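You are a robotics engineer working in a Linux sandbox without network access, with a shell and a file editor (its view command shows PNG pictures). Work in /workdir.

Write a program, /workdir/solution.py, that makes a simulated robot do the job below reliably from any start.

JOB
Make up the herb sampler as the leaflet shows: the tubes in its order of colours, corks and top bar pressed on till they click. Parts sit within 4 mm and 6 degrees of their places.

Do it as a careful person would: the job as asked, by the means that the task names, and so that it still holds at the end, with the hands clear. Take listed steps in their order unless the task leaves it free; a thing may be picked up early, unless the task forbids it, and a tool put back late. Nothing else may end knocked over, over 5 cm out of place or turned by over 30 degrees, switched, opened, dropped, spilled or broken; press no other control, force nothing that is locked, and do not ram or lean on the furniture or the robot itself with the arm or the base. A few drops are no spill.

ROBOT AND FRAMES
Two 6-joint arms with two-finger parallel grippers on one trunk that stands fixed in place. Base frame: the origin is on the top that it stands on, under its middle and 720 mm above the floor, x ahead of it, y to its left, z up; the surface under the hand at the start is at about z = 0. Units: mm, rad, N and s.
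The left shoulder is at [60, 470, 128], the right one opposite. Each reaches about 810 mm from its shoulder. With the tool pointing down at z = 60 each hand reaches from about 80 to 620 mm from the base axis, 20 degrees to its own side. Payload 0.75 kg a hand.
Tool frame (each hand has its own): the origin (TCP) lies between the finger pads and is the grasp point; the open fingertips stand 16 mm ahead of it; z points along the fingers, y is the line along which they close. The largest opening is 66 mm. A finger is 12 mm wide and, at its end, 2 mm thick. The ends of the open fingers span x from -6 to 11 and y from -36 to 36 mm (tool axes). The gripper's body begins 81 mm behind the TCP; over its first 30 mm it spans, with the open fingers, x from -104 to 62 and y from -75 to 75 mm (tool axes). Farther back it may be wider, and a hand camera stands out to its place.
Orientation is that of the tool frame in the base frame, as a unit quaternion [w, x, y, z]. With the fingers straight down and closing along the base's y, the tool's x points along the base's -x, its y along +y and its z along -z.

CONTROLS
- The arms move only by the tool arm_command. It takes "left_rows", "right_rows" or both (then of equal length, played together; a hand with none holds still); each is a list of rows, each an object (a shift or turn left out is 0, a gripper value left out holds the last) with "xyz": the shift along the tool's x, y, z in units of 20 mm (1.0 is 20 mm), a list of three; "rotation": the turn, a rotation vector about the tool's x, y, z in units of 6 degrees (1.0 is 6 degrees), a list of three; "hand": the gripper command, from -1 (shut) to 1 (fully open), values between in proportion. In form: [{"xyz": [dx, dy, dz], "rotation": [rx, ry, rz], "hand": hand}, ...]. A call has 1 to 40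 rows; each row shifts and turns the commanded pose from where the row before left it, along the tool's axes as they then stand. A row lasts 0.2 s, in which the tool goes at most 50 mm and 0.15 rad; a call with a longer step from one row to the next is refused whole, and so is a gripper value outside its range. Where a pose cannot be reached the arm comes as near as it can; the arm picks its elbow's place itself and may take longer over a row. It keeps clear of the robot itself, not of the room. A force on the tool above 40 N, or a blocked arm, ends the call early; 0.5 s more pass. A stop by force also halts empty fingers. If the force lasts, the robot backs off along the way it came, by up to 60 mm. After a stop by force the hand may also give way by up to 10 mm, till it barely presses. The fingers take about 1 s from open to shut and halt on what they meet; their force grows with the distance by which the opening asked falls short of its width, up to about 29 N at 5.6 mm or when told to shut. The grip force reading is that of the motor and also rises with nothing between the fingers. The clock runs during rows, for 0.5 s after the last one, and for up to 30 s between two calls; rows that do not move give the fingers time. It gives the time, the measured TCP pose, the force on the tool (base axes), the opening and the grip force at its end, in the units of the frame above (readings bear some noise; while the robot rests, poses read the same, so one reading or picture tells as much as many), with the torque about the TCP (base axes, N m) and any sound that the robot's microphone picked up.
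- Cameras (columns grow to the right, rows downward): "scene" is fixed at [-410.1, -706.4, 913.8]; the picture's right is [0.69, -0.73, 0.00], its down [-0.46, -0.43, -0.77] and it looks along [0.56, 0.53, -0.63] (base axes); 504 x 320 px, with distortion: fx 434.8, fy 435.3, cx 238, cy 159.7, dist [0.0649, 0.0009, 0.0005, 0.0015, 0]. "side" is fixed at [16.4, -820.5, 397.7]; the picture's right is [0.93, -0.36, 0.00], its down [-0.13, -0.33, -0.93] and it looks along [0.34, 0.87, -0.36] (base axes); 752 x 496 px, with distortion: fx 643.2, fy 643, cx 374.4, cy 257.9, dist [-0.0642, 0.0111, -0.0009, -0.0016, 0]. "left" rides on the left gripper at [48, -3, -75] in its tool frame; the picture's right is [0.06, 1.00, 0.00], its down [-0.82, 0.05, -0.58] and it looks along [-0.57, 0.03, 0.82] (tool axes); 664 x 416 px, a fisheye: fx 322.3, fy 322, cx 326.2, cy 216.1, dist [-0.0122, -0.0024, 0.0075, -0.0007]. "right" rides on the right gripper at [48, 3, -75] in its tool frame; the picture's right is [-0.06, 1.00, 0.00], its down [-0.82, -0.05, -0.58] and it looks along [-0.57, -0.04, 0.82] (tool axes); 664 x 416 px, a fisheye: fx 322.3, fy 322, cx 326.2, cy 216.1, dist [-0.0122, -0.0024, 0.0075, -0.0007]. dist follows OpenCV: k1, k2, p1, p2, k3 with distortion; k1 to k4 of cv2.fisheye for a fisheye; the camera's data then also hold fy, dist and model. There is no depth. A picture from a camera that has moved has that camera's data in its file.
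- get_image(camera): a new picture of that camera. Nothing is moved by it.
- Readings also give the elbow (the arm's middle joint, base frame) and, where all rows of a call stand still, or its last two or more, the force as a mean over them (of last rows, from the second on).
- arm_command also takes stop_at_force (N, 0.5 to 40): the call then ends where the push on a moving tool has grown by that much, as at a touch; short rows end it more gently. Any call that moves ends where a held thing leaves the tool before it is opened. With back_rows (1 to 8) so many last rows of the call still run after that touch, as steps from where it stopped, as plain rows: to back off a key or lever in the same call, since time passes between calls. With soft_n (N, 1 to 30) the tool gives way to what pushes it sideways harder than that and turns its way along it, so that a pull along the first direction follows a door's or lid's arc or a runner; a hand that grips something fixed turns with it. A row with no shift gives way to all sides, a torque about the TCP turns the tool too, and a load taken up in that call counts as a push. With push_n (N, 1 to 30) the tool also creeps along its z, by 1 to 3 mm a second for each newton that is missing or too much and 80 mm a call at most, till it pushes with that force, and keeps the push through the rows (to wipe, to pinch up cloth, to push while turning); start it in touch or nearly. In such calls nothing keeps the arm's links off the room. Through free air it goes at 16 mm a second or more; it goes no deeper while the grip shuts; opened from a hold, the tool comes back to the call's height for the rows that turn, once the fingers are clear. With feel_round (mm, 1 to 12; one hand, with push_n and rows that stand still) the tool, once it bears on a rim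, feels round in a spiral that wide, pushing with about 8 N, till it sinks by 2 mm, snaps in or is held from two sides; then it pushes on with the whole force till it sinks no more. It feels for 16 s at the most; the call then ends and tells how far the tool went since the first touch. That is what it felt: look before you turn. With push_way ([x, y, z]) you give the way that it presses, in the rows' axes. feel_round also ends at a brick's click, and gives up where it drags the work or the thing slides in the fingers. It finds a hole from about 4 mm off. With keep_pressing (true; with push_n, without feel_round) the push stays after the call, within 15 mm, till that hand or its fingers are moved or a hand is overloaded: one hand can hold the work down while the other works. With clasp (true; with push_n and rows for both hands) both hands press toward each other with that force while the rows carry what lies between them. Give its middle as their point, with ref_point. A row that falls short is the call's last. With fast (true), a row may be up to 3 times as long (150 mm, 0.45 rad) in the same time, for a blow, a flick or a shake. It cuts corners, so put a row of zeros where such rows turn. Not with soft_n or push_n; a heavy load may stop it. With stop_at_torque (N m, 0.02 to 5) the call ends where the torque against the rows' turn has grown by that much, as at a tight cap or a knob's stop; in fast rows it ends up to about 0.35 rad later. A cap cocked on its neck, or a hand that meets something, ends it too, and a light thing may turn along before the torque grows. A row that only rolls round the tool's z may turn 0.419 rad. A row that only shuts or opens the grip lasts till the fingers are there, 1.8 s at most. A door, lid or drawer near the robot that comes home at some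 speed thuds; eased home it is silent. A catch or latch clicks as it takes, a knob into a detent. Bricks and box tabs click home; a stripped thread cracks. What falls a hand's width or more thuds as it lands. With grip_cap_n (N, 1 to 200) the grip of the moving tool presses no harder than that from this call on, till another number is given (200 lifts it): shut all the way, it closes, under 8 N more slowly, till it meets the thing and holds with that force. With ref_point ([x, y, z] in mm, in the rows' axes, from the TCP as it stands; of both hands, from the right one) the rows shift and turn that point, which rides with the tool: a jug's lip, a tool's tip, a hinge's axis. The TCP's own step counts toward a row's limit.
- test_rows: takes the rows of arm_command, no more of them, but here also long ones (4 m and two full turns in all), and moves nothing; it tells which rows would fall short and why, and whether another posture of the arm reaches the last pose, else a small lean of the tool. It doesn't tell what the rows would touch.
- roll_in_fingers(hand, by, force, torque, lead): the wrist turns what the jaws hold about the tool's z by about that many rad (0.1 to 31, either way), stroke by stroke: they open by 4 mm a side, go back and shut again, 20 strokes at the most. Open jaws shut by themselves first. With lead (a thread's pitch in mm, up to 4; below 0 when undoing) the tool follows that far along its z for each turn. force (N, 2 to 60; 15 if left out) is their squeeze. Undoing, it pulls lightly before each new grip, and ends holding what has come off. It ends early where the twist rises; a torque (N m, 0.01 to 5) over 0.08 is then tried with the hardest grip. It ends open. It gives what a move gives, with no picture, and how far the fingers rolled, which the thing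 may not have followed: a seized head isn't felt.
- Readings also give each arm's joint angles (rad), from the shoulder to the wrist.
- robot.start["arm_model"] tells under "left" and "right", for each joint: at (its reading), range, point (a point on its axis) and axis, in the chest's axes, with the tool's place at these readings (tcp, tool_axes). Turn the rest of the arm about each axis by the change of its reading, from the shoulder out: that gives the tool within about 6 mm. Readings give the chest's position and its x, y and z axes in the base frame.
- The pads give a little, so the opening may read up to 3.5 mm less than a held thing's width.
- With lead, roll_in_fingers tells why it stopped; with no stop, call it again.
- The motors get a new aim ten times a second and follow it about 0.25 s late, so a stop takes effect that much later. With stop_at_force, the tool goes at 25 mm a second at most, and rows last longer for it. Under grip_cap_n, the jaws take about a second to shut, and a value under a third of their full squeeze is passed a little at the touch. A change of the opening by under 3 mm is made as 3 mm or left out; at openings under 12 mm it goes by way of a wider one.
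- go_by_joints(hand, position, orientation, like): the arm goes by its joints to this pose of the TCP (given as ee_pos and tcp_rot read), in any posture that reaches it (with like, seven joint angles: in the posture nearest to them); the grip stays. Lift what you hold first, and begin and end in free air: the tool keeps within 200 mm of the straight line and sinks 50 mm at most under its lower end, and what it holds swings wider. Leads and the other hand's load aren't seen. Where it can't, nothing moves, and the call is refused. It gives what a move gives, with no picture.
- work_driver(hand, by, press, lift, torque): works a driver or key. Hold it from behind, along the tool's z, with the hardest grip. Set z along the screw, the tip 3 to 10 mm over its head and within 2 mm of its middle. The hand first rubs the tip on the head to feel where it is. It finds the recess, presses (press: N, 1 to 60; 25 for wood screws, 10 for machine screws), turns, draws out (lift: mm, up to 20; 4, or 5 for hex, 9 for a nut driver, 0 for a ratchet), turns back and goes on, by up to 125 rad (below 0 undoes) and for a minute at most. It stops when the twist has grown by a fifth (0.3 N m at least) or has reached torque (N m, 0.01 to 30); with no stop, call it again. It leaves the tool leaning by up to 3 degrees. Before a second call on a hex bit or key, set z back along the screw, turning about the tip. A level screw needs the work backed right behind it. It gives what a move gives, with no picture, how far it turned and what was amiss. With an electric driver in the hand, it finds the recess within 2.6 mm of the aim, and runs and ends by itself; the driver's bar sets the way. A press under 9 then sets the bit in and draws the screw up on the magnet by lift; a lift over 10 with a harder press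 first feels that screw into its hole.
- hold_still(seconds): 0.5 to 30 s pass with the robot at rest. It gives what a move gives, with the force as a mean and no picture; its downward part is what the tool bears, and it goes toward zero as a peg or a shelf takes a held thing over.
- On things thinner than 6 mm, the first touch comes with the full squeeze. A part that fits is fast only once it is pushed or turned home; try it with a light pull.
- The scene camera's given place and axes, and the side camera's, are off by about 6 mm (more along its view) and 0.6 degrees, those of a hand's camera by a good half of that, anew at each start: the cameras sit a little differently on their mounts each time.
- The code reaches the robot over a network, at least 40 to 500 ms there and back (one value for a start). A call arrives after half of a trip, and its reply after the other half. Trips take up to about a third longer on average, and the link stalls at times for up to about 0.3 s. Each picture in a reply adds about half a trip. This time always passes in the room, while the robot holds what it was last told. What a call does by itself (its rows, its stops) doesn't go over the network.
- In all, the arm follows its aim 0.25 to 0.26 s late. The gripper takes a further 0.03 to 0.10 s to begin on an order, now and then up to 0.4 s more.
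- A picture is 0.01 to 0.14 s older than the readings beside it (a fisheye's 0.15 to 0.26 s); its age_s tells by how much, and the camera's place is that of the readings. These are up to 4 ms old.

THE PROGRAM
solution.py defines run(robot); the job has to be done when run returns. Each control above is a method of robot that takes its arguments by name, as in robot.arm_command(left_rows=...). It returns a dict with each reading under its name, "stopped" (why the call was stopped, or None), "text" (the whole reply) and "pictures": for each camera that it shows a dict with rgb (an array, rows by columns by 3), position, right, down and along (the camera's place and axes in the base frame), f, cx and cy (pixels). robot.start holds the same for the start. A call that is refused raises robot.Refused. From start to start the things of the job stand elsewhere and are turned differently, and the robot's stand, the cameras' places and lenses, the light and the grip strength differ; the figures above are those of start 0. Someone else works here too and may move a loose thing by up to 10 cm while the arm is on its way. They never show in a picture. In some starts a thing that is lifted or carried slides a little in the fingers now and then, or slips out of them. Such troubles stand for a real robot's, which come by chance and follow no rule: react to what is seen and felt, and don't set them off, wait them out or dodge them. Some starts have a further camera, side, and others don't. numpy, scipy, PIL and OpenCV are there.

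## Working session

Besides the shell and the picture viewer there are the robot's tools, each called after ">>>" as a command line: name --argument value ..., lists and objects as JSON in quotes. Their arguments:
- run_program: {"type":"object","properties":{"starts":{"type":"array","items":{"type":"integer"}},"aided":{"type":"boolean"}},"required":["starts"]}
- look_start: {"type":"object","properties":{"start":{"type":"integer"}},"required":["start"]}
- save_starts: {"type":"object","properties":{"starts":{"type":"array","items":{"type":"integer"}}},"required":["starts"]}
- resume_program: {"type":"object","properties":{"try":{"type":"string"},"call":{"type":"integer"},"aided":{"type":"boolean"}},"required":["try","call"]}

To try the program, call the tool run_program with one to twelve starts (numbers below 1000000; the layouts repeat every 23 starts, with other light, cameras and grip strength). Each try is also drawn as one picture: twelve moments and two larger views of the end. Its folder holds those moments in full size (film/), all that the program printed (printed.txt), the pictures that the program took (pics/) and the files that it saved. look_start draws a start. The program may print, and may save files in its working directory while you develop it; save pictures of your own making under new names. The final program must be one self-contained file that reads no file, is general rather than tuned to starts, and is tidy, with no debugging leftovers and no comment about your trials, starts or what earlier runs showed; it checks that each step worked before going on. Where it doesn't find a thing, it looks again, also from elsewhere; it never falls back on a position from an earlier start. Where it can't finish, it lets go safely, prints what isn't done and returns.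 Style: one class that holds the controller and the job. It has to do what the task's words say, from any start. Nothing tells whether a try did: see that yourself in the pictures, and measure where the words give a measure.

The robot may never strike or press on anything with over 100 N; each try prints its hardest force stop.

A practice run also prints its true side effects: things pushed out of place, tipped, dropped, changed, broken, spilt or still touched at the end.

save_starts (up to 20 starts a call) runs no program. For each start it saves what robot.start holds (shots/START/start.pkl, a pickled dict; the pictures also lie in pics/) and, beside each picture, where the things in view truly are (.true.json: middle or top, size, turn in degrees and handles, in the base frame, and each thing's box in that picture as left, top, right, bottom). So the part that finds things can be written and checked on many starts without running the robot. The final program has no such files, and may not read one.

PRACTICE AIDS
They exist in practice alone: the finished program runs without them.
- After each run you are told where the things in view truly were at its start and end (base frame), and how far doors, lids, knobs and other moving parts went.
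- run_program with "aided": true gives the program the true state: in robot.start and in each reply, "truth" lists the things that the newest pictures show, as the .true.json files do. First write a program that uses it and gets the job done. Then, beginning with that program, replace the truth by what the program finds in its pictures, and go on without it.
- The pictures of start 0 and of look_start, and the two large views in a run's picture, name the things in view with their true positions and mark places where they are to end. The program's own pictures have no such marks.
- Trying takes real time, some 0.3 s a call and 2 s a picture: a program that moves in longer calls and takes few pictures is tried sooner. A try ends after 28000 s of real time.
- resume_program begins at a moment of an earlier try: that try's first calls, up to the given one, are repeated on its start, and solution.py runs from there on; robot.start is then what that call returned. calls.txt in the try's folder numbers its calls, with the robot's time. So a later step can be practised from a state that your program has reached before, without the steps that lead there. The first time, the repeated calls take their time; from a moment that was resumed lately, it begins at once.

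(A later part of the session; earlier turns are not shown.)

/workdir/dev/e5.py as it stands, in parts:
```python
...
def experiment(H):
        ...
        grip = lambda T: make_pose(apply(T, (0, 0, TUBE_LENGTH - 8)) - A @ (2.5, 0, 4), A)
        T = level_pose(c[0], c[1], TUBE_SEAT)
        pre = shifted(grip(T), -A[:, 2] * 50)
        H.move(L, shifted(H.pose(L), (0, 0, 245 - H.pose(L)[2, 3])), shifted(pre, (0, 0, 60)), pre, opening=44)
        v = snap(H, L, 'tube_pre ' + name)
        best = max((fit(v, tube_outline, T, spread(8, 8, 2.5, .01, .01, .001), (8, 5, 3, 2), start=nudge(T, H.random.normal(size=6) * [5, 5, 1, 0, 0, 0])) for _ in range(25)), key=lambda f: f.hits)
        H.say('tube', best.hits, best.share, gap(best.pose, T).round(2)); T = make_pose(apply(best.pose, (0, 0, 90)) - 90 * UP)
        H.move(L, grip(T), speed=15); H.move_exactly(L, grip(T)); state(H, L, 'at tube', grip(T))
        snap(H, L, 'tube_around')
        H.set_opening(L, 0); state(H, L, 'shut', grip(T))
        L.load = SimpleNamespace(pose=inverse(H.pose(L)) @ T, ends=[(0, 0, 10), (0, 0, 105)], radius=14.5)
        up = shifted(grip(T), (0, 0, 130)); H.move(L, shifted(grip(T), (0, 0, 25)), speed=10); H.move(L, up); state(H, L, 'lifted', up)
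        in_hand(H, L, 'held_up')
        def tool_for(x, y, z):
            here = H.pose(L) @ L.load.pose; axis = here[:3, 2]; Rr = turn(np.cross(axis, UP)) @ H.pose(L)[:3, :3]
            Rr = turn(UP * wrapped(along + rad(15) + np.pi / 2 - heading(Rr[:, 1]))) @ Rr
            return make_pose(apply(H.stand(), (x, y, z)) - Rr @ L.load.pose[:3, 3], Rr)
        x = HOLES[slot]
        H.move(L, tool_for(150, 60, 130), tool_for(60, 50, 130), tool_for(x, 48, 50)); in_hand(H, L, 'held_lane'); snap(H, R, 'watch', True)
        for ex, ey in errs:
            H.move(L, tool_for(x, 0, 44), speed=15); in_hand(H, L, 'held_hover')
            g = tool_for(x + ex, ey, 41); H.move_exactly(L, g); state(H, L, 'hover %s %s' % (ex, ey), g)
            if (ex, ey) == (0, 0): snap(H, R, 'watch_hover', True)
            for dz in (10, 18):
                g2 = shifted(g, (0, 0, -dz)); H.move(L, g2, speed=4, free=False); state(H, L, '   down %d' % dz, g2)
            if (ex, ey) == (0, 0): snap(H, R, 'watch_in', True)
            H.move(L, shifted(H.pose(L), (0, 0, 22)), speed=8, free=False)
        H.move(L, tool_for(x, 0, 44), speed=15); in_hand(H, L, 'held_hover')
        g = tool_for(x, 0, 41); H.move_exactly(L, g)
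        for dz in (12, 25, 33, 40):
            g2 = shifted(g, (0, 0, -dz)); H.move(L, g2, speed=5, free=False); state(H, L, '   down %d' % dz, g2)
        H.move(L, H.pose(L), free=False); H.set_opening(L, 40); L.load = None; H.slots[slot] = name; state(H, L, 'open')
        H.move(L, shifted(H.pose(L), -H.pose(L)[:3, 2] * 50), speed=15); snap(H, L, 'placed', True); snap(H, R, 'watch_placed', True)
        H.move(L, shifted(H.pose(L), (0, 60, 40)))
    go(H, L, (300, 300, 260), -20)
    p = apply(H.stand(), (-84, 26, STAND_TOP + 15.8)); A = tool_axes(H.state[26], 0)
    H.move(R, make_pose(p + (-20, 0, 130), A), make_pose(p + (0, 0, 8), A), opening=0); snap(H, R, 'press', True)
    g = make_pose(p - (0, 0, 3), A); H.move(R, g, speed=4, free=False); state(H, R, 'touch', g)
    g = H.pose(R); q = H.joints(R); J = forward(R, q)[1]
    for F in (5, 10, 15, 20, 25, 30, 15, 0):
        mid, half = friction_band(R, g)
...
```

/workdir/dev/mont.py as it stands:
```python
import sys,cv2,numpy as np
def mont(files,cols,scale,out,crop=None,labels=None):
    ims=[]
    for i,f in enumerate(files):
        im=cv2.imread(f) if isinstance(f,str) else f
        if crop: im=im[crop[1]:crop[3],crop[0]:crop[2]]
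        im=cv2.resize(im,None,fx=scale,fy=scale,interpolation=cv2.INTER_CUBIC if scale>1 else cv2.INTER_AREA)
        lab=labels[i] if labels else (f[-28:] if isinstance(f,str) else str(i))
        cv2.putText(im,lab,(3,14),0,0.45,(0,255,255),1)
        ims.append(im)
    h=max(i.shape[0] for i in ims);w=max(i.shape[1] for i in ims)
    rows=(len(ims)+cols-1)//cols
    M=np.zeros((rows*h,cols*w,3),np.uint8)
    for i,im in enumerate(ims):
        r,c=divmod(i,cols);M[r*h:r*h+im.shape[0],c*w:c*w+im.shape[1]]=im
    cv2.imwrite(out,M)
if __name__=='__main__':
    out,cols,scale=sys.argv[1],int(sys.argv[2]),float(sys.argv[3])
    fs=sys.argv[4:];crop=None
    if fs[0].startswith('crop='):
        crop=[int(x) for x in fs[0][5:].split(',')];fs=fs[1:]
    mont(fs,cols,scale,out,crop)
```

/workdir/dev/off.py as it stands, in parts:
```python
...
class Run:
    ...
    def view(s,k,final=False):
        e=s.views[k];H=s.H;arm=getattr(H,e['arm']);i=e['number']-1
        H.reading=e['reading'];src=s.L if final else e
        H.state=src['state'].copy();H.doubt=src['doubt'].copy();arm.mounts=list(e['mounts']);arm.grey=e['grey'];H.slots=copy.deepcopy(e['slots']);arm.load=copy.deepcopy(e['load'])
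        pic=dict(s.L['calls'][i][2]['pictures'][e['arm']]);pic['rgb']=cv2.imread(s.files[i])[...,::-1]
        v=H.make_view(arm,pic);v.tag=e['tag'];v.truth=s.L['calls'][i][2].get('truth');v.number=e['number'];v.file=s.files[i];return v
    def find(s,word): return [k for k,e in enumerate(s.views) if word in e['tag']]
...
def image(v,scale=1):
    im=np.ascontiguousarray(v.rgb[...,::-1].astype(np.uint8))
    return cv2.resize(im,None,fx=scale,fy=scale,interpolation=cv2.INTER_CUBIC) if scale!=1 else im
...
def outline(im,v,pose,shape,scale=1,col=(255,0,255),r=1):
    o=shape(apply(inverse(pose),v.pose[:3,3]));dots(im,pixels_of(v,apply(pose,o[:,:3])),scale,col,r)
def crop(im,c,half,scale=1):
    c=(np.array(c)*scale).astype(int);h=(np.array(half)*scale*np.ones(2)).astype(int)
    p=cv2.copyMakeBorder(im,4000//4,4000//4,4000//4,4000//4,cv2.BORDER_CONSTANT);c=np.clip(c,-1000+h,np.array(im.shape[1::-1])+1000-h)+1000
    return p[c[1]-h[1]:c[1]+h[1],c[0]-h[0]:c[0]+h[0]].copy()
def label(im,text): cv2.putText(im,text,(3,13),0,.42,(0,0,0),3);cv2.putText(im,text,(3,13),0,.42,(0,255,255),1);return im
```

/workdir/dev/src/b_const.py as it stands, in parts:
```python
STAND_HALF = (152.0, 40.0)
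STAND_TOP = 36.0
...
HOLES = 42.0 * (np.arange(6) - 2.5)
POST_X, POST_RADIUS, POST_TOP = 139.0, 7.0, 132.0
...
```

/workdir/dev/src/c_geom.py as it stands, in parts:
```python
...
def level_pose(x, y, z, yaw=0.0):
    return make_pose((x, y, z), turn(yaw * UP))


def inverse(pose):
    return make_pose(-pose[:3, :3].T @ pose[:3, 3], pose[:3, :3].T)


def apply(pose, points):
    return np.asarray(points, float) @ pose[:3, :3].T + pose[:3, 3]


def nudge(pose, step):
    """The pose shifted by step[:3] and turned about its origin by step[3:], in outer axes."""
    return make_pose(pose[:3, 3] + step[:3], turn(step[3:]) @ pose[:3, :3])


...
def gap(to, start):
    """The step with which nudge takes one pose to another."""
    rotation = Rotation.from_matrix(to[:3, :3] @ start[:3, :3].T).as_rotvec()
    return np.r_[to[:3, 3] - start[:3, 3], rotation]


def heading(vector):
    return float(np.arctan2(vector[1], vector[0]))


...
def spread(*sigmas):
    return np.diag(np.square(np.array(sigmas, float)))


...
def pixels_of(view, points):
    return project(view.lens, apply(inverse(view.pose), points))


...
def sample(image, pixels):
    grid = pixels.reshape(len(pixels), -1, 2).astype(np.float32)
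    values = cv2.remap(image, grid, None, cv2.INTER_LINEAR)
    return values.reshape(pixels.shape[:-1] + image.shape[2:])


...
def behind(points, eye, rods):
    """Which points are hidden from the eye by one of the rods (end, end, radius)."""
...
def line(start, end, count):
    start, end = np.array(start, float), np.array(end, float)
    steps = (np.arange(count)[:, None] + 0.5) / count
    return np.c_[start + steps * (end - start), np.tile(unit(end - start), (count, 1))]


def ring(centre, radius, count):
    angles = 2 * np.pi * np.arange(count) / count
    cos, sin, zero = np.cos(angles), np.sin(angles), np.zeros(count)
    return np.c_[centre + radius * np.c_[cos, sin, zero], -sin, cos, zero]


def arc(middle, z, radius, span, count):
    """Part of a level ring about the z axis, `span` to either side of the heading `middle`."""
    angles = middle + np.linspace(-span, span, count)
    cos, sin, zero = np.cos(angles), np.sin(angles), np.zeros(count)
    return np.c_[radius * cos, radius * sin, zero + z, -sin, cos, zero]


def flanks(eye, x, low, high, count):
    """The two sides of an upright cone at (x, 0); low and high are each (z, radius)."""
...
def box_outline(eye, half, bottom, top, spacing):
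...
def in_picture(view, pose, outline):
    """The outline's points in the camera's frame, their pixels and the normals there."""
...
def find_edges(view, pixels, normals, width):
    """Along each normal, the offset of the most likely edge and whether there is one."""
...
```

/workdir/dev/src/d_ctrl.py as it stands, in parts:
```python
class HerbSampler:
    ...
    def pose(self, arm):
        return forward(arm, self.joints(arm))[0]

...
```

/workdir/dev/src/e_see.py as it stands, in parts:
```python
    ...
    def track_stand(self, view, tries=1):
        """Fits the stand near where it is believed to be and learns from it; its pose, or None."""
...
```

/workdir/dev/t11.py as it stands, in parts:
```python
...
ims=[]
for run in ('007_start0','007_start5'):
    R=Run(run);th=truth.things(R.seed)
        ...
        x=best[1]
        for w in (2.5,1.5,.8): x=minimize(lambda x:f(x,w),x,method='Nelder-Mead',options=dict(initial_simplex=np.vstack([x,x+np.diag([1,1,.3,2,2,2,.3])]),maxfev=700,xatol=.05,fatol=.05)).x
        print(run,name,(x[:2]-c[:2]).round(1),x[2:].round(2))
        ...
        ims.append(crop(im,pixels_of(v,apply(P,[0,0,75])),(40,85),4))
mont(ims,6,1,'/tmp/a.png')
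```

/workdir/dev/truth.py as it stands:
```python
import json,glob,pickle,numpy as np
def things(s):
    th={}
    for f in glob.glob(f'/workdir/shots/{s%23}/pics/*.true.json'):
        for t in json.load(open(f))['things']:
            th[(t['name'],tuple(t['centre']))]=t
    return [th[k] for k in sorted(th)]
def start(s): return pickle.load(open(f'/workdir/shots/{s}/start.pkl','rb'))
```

View /workdir/runs/008_start5/film.png

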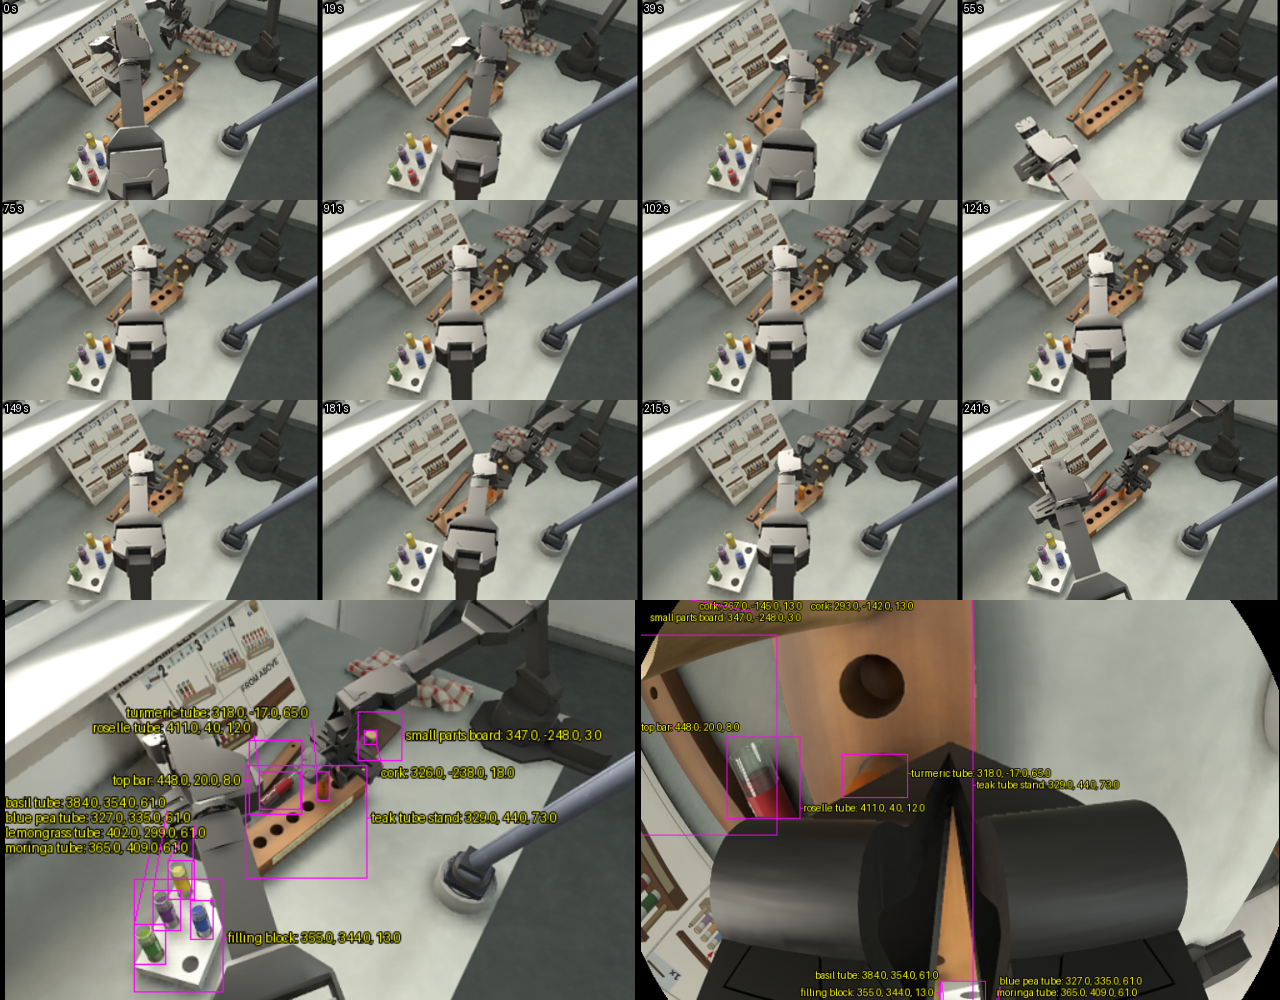

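```bash
cd /workdir/dev; cat > t12.py <<'EOF'
from off import *
R=Run('008_start5');ims=[]
ks=R.find('hand')+[R.find('tube_around')[0],R.find('held_lane')[0],R.find('held_hover')[0],R.find('watch_hover')[1],R.find('held_hover')[-1],R.find('watch_placed')[-1]]
for k in ks:
    v=R.view(k);ims.append(label(image(v),'%d %s'%(v.number,v.tag)))
mont(ims,3,1,'/tmp/a.png')
EOF
python3 t12.py; tail -32 ../runs/008_start5/log.txt | cut -c1-600
```

```text
[147 233s]        [-0.19, 0.03, 0.02] [ -0.3 -13.3  -7.7]
[148 235s] press 25 off [-2.8 -0.1 -1.4] [-0.1  0.1  0.3] Fm [  6.1  11.4 -22.4] Fr [3.4, 9.4, 20.5] op 0.0 25.8 
[148 235s]        [-0.15, -0.06, 0.03] [ -1.5 -15.7 -13.9]
[149 236s] press 30 off [-2.8 -0.2 -1.4] [-0.1  0.1  0.3] Fm [  6.6  12.3 -27.3] Fr [7.5, 14.7, 28.8] op 0.0 25.5 
[149 236s]        [-0.27, 0.08, 0.03] [ -2.8 -18.3 -20.1]
[150 237s] press 15 off [-2.8 -0.2 -1.5] [-0.1  0.1  0.3] Fm [  6.6  12.4 -12.2] Fr [1.9, 7.6, 13.2] op 0.0 25.1 
[150 237s]        [-0.27, -0.07, 0.05] [  0.9 -10.8  -1.5]
[151 239s] press 0 off [-2.7 -0.7 -0.7] [-0.2  0.1  0.3] Fm [ 5.4 10.   1.6] Fr [-5.5, -7.7, -2.4] op 0.0 25.9 
[151 239s]        [0.12, -0.02, 0.01] [ 4.1 -4.1 17.7]
[151 239s] time_s: 238.8
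left_ee_pos: [299.8, 296.9, 266.0]
left_tcp_rot: [0.007, 0.175, 0.985, -0.006]
left_force: [-0.7, -0.1, 0.1]
left_mean force: [0.02, 0.85, -0.21]
left_wrist_torque: [-0.06, -0.02, -0.01]
left_opening: 40.0
left_grasp_force: 0.1
left_joint angles: [0.621, -0.216, 0.0, 1.681, 0.005, 1.66, 0.271]
left_elbow: [54.9, 474.0, 434.0]
right_ee_pos: [283.4, -34.6, 58.2]
right_tcp_rot: [-0.01, -0.623, 0.782, -0.003]
right_force: [-5.5, -7.7, -2.4]
right_mean force: [-5.57, -8.1, -2.6]
right_wrist_torque: [0.12, -0.02, 0.01]
right_opening: 0.0
right_grasp_force: 25.9
right_joint angles: [1.096, 0.555, 0.0, 1.335, 0.003, 1.274, -0.251]
right_elbow: [155.0, -283.9, 352.1]
right joints allow a turn about the tool's z of: [3.316, -2.793]
chest position: [-0.0, 0.1, 127.8]
chest axes: [[1.0, 0.0, 0.0], [0.0, 1.0, 0.0], [0.0, 0.0, 1.0]]
[151 239s] dict_keys(['stopped', 'text', 'time_s', 'left_ee_pos', 'left_tcp_rot', 'left_force', 'left_mean force', 'left_wrist_torque', 'left_opening', 'left_grasp_force', 'left_joint angles', 'left_elbow', 'right_ee_pos', 'right_tcp_rot', 'right_force', 'right_mean force', 'right_wrist_torque', 'right_opening', 'right_grasp_force', 'right_joint angles', 'right_elbow', "right joints allow a turn about the tool's z of", 'chest position', 'chest axes', 'truth', 'pictures'])
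```

View /tmp/a.png

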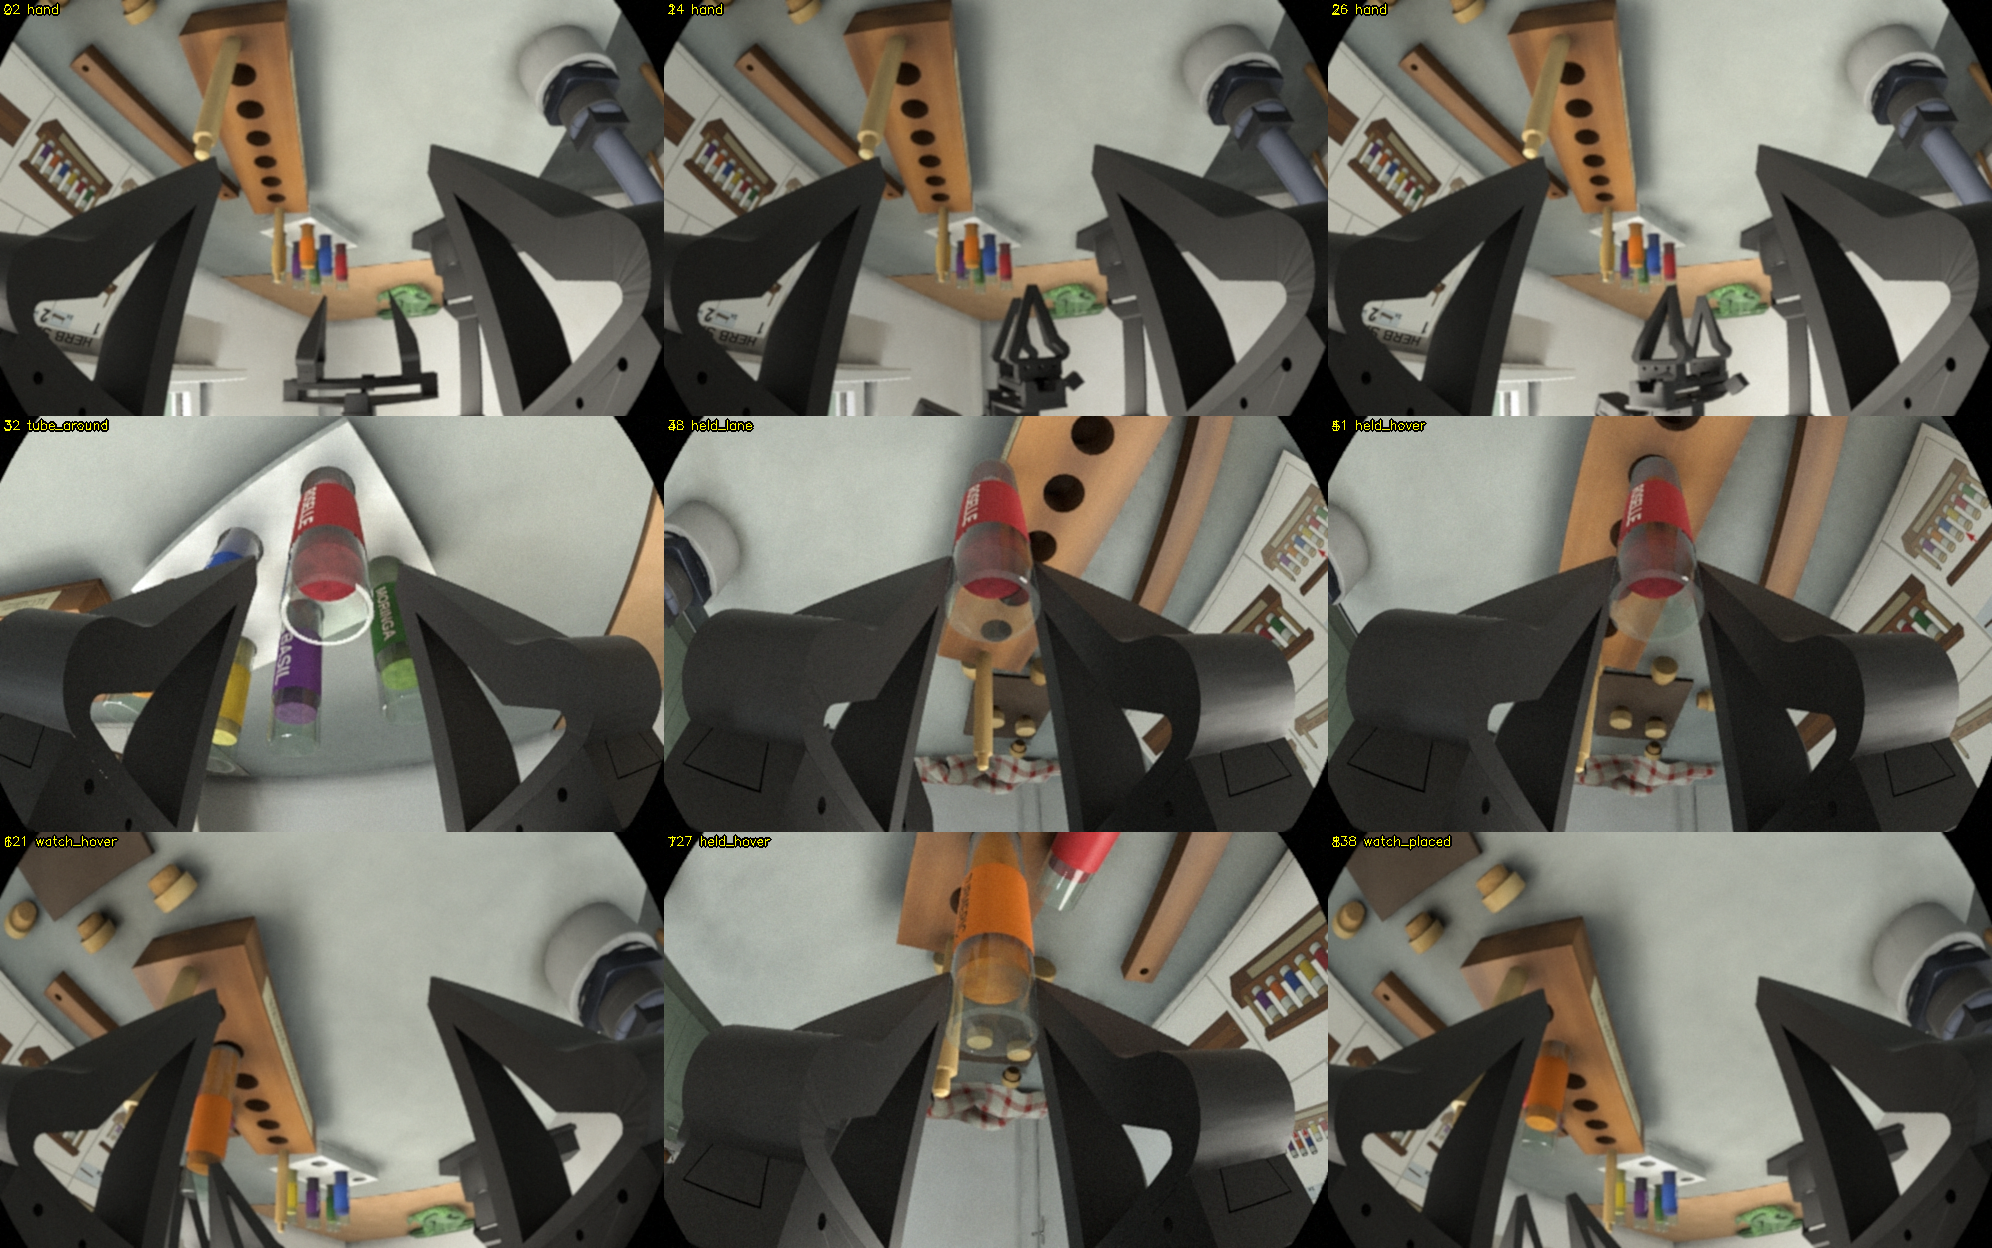

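```bash
cd /workdir/dev; cat > t13.py <<'EOF'
from off import *
R=Run('008_start5');ims=[];H=R.H
for k,plane in zip(R.find('hand')[:2],('y','x')):
    v=R.view(k,True);T=H.pose(H.left);S=7
    # orthographic resample in the tool's plane
    a,z=np.meshgrid(np.arange(-110,110,.25),np.arange(-140,30,.25));o=np.zeros_like(a)
    for off in ((0,) if plane=='y' else (-33,0)):
        sgn=np.sign(apply(inverse(T),v.pose[:3,3])[1])
        P=np.dstack([o,a,z]) if plane=='y' else np.dstack([a,o-off*sgn,z])
        im=np.ascontiguousarray((np.sqrt(sample(v.rgb,pixels_of(v,apply(T,P)))/255)*255)[...,::-1].astype(np.uint8))
        for g in range(-100,101,20): cv2.line(im,((g+110)*4,0),((g+110)*4,679),(0,200,255),1);cv2.putText(im,str(g),((g+110)*4+2,670),0,.4,(0,0,255))
        for g in range(-120,21,20): cv2.line(im,(0,(g+140)*4),(879,(g+140)*4),(0,200,255),1);cv2.putText(im,str(g),(2,(g+140)*4-2),0,.4,(0,0,255))
        if off!=0 or plane=='y': ims.append(im)
    print(apply(inverse(T),v.pose[:3,3]))
mont(ims,2,1,'/tmp/a.png')
from scipy.optimize import minimize
def shape(d): 
    r,lo,hi=d
    return lambda eye:np.vstack([flanks(eye,0,(lo+2,r),(hi-2,r),14),arc(heading(eye),lo,r,1.2,16),arc(heading(eye),hi,r,1.2,16)])
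def energy(v,pose,sh,w):
    o=sh(apply(inverse(pose),v.pose[:3,3]));_,px,n=in_picture(v,pose,o)
    ok=sample(v.clear,px)>.9
    g=np.linalg.norm(sample(v.smooth,px+w*n)-sample(v.smooth,px-w*n),axis=1)
    return (np.sqrt(g)*ok).sum()
ims=[]
for k in R.find('placed')[-2:]:
    v=R.view(k);S=H.track_stand(v);P=S@level_pose(HOLES[1],0,10)
    x=np.array([12.7,42,82])
    for w in (2.5,1.5,.8): x=minimize(lambda x:-energy(v,P,shape(x),w),x,method='Nelder-Mead',options=dict(initial_simplex=np.vstack([x,x+np.diag([.3,2,2])]))).x
    print(x);im=image(v,4);outline(im,v,P,shape(x),4,(0,255,255));outline(im,v,P,lambda e:np.vstack([ring((0,0,110),10.7,30),ring((0,0,110),12.5,30)]),4);outline(im,v,S,stand_outline,4,(0,255,0))
    ims.append(crop(im,pixels_of(v,apply(P,[0,0,70])),(90,90),4))
mont(ims,2,1,'/tmp/b.png')
EOF
python3 t13.py
```

```text
[-331.90698695  -37.38629589  -49.34899268]
[ -78.41393995 -325.55318839  -50.99699089]
[12.9770104  40.26151934 80.69453049]
[12.50431971 41.18485625 80.75399473]
```

View /tmp/a.png

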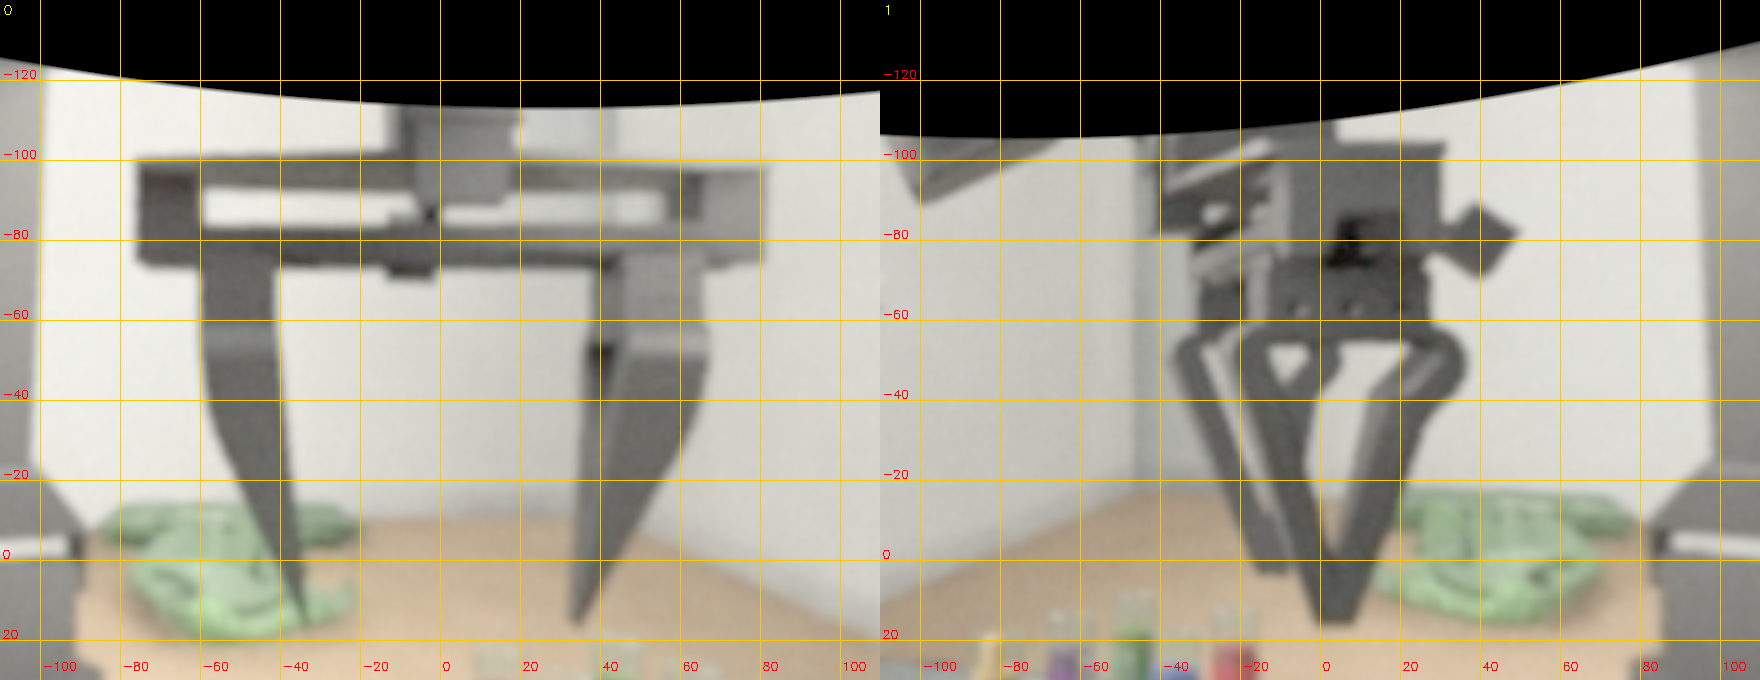

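View /tmp/b.png

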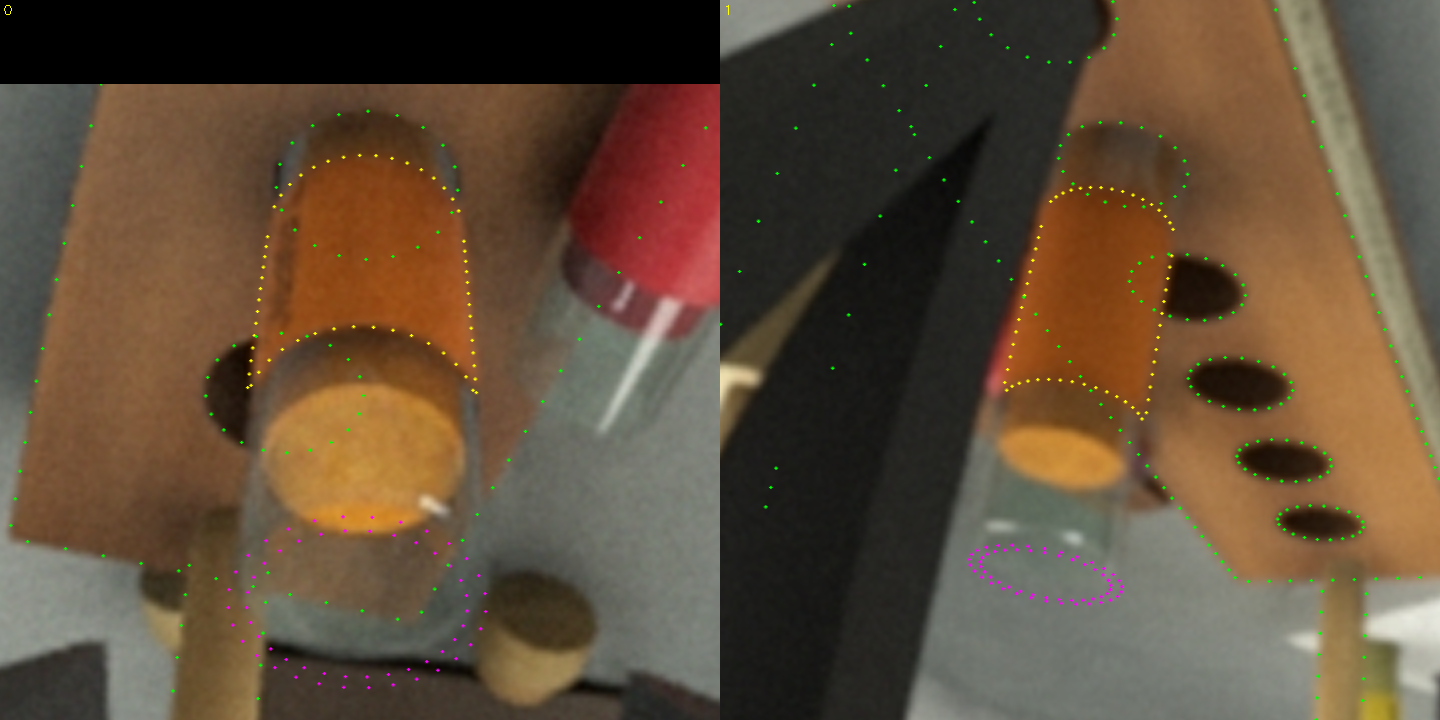

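```bash
cd /workdir/dev; cat > t14.py <<'EOF'
from off import *
def energy(v,pose,o,w=1.):
    _,px,n=in_picture(v,pose,o)
    ok=sample(v.clear,px)>.9
    g=np.linalg.norm(sample(v.smooth,px+w*n)-sample(v.smooth,px-w*n),axis=1)
    return (g*ok).sum()
Z=np.arange(-8,5,.5);E=np.zeros(len(Z));ims=[]
for run in ('008_start5','008_start0'):
  R=Run(run);H=R.H
  for k in R.find('stand2')+R.find('hand')[:1]+R.find('watch_hover')[:1]:
    v=R.view(k,True);S=H.track_stand(v)
    if S is None: continue
    eye=apply(inverse(S),v.pose[:3,3])
    for i,z in enumerate(Z):
        o=box_outline(eye,STAND_HALF,z,STAND_TOP,4);E[i]+=energy(v,S,o[o[:,2]<20])
    for x in (-POST_X,POST_X):
        p=pixels_of(v,apply(S,[[x,0,138]]))
        if np.linalg.norm(eye-(x,0,138))<200 and sample(v.clear,p)[0]>.5:
            im=image(v,10);outline(im,v,S,lambda e:np.vstack([ring((x,0,132),7,24),ring((x,0,146),3.9,16)]),10,r=1.5);outline(im,v,S,stand_outline,10,(0,255,0),1.5);ims.append(crop(im,p[0],(24,30),10))
print(dict(zip(Z,E.round(1))))
mont(ims[:8],4,1,'/tmp/a.png')
EOF
python3 t14.py
```

```text
Traceback (most recent call last):
  File "/workdir/dev/t14.py", line 15, in <module>
    o=box_outline(eye,STAND_HALF,z,STAND_TOP,4);E[i]+=energy(v,S,o[o[:,2]<20])
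                                                      ~~~~~~^^^^^^^^^^^^^^^^^^
  File "/workdir/dev/t14.py", line 4, in energy
    ok=sample(v.clear,px)>.9
       ~~~~~~^^^^^^^^^^^^
  File "/workdir/dev/sol.py", line 181, in sample
    grid = pixels.reshape(len(pixels), -1, 2).astype(np.float32)
           ~~~~~~~~~~~~~~^^^^^^^^^^^^^^^^^^^^
ValueError: cannot reshape array of size 0 into shape (0,newaxis,2)
```

View /tmp/a.png

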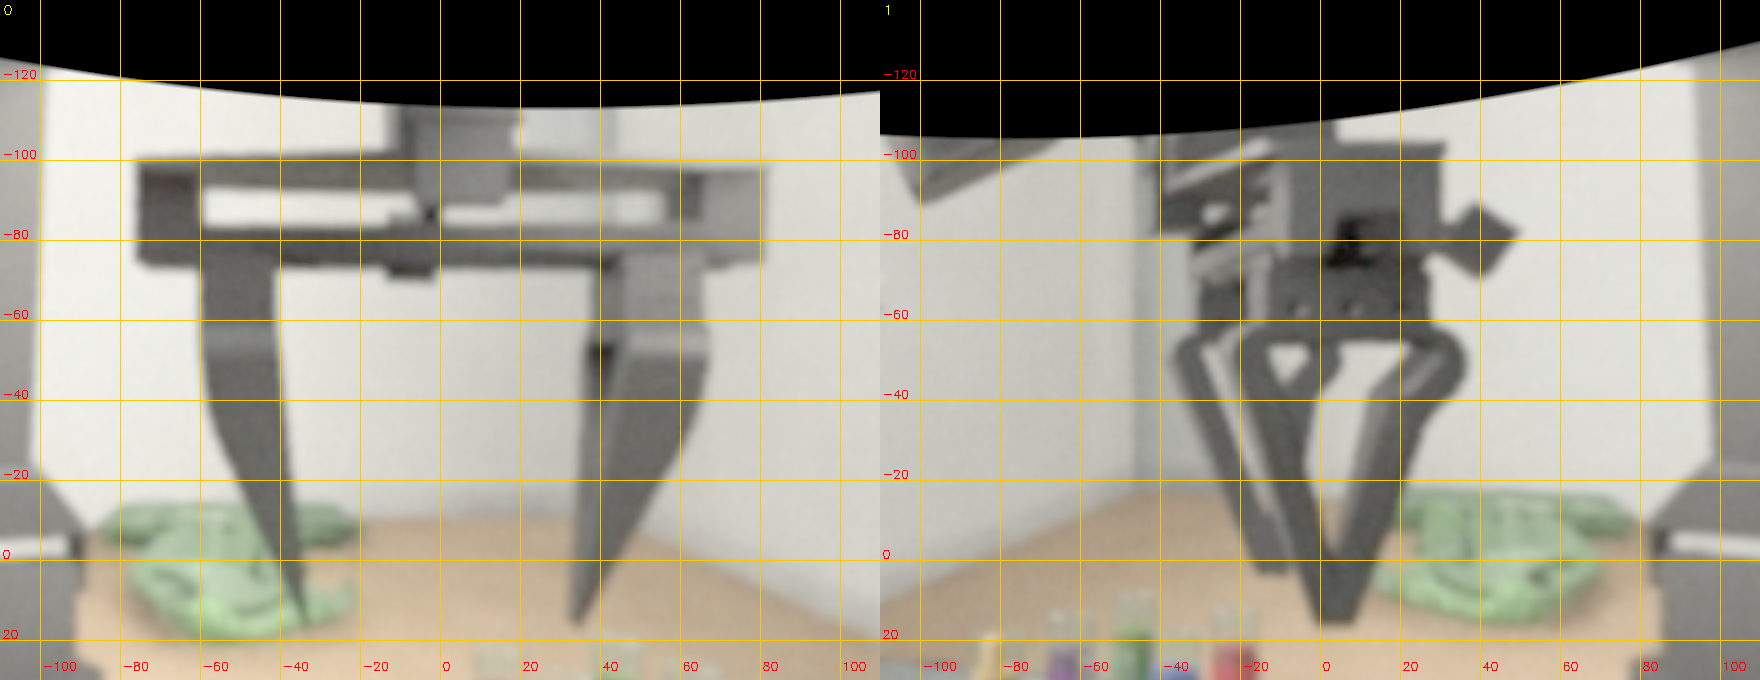

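```bash
cd /workdir/dev; sed -i 's/;E\[i\]+=energy(v,S,o\[o\[:,2\]<20\])/;E[i]+=energy(v,S,o[o[:,2]<20]) if (o[:,2]<20).any() else 0/; s/print(dict(zip(Z,E.round(1))))/print(np.c_[Z,E].round(1).tolist())/' t14.py; python3 t14.py
```

```text
[[-8.0, 5.8], [-7.5, 6.3], [-7.0, 7.1], [-6.5, 8.1], [-6.0, 9.5], [-5.5, 11.3], [-5.0, 13.6], [-4.5, 16.2], [-4.0, 19.1], [-3.5, 22.2], [-3.0, 25.3], [-2.5, 28.5], [-2.0, 31.0], [-1.5, 32.8], [-1.0, 33.6], [-0.5, 33.5], [0.0, 32.7], [0.5, 30.7], [1.0, 27.7], [1.5, 24.0], [2.0, 20.1], [2.5, 16.5], [3.0, 13.6], [3.5, 12.1], [4.0, 12.0], [4.5, 13.1]]
```

View /tmp/a.png

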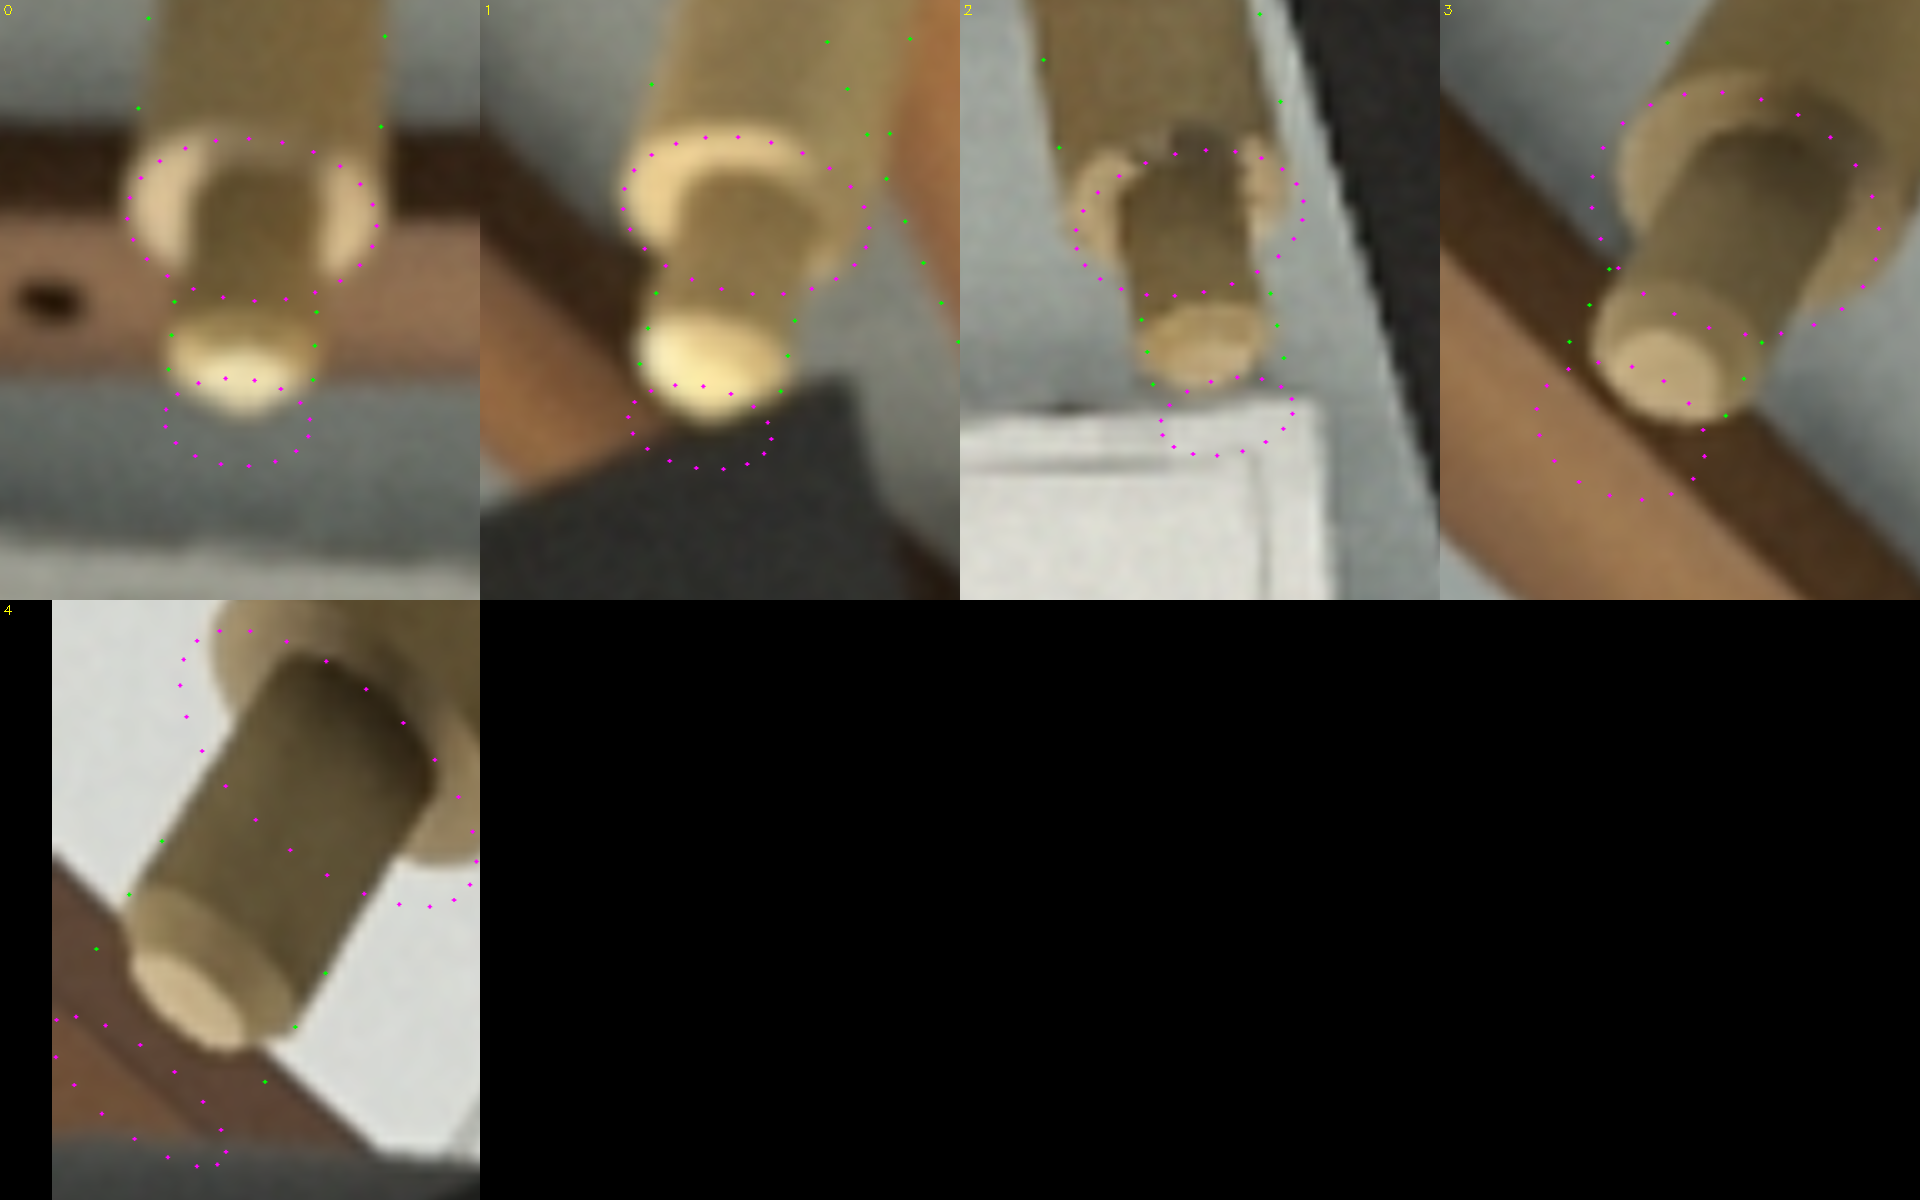

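```bash
cd /workdir/dev; cat > dims.py <<'EOF'
from off import *
def adjust(items,shape,params,sig,widths=(3,3,2,2,2,2),verbose=True):
    """items: [view,pose,prior,rods]; shape(params)->fn(eye). Refines shared params and the poses."""
    p=np.array(params,float);p0=p.copy();sig=np.array(sig,float);poses=[it[1].copy() for it in items]
    for w in widths:
        A=np.diag(1/sig**2);b=(p0-p)/sig**2;keep=[];tot=hit=0
        for i,(v,g,prior,rods) in enumerate(items):
            P=poses[i];eye=apply(inverse(P),v.pose[:3,3]);o=shape(p)(eye)
            _,px,n=in_picture(v,P,o);ok=(sample(v.clear,px)>.9)&~behind(apply(P,o[:,:3]),v.pose[:3,3],rods)
            off,fd=find_edges(v,px,n,w);W=ok*fd/(1+(off/.6)**2);tot+=ok.sum();hit+=(ok*fd*(abs(off)<.9)).sum()
            Jp=[]
            for k in range(len(p)):
                q=p.copy();q[k]+=.01;o2=shape(q)(eye)
                Jp.append(((in_picture(v,P,o2)[1]-px)*n).sum(1)/.01 if len(o2)==len(o) else np.zeros(len(o)))
            Jx=[((in_picture(v,nudge(P,np.eye(6)[k]*1e-4),o)[1]-px)*n).sum(1)/1e-4 for k in range(6)]
            Jp,Jx=np.array(Jp).T,np.array(Jx).T;K=np.linalg.inv(prior)
            Hxx=np.linalg.inv(Jx.T*W@Jx+K);Hxp=Jx.T*W@Jp;bx=Jx.T*W@off-K@gap(P,g)
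            A+=Jp.T*W@Jp-Hxp.T@Hxx@Hxp;b+=Jp.T*W@off-Hxp.T@Hxx@bx;keep.append((Hxx,Hxp,bx))
        d=np.linalg.solve(A,b);p+=d
        for i,(Hxx,Hxp,bx) in enumerate(keep): poses[i]=nudge(poses[i],Hxx@(bx-Hxp@d))
    if verbose: print(p.round(2).tolist(),'+-',np.sqrt(np.diag(np.linalg.inv(A))).round(2).tolist(),'share %.2f'%(hit/tot))
    return p,poses
EOF
cat > t15.py <<'EOF'
from dims import *
def shape(p):
    bot,sh,ch,tip,rtip,rpost,rpeg,rh,px,hl,hw=p
    def f(eye):
        parts=[box_outline(eye,(152,40),bot,36,7)]
        parts[0][:,:2]*=(hl/152,hw/40)
        parts+=[ring((x,0,36),rh,20) for x in HOLES]
        for x in (-px,px):
            h=heading(eye-(x,0,0));sft=np.r_[x,0,0,0,0,0]
            parts+=[flanks(eye,x,(42,rpost),(sh-3,rpost),12),flanks(eye,x,(sh+3,rpeg),(ch-1,rpeg),4),arc(h,sh,rpost,1.3,8)+sft,arc(h+np.pi,tip,rtip,1.,5)+sft,arc(h,tip,rtip,.8,4)+sft,arc(h,ch,rpeg,.9,5)+sft]
        return np.vstack(parts)
    return f
for runs in (('008_start5',),('008_start0',),('007_start0',),('007_start5',)):
  items=[]
  for run in runs:
    R=Run(run);H=R.H
    for k in R.find('stand')+R.find('hand')[:1]+R.find('watch_hover')[:1]+R.find('held_lane')[:1]+R.find('farside')+R.find('corks0'):
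        v=R.view(k,True);S=H.track_stand(v,5)
        if S is not None: items.append([v,S,spread(3,3,3,.02,.02,.02),H.rods(v.arm)])
  adjust(items,shape,[-1,131.3,141.7,143.3,2.7,7,3.9,12.85,139,152,40],[2,2,2,2,.5,.5,.5,.5,.5,.5,.5])
EOF
python3 t15.py
```

```text
[-1.12, 130.09, 140.92, 142.64, 2.82, 7.02, 4.06, 12.29, 138.18, 151.98, 39.94] +- [0.41, 0.25, 0.28, 0.26, 0.11, 0.06, 0.09, 0.04, 0.15, 0.16, 0.08] share 0.88
[-1.1, 130.58, 140.92, 142.95, 2.73, 6.95, 3.94, 12.77, 138.09, 151.8, 39.84] +- [0.39, 0.25, 0.23, 0.22, 0.11, 0.05, 0.07, 0.04, 0.11, 0.14, 0.06] share 0.93
[-1.25, 130.36, 140.88, 142.61, 2.64, 6.97, 3.95, 12.74, 138.09, 151.93, 39.83] +- [0.43, 0.32, 0.33, 0.3, 0.1, 0.06, 0.09, 0.04, 0.12, 0.15, 0.07] share 0.95
[-1.76, 130.0, 140.75, 142.27, 2.85, 7.09, 4.07, 12.29, 138.21, 152.0, 39.8] +- [0.41, 0.29, 0.31, 0.29, 0.11, 0.06, 0.1, 0.04, 0.15, 0.16, 0.08] share 0.93
```

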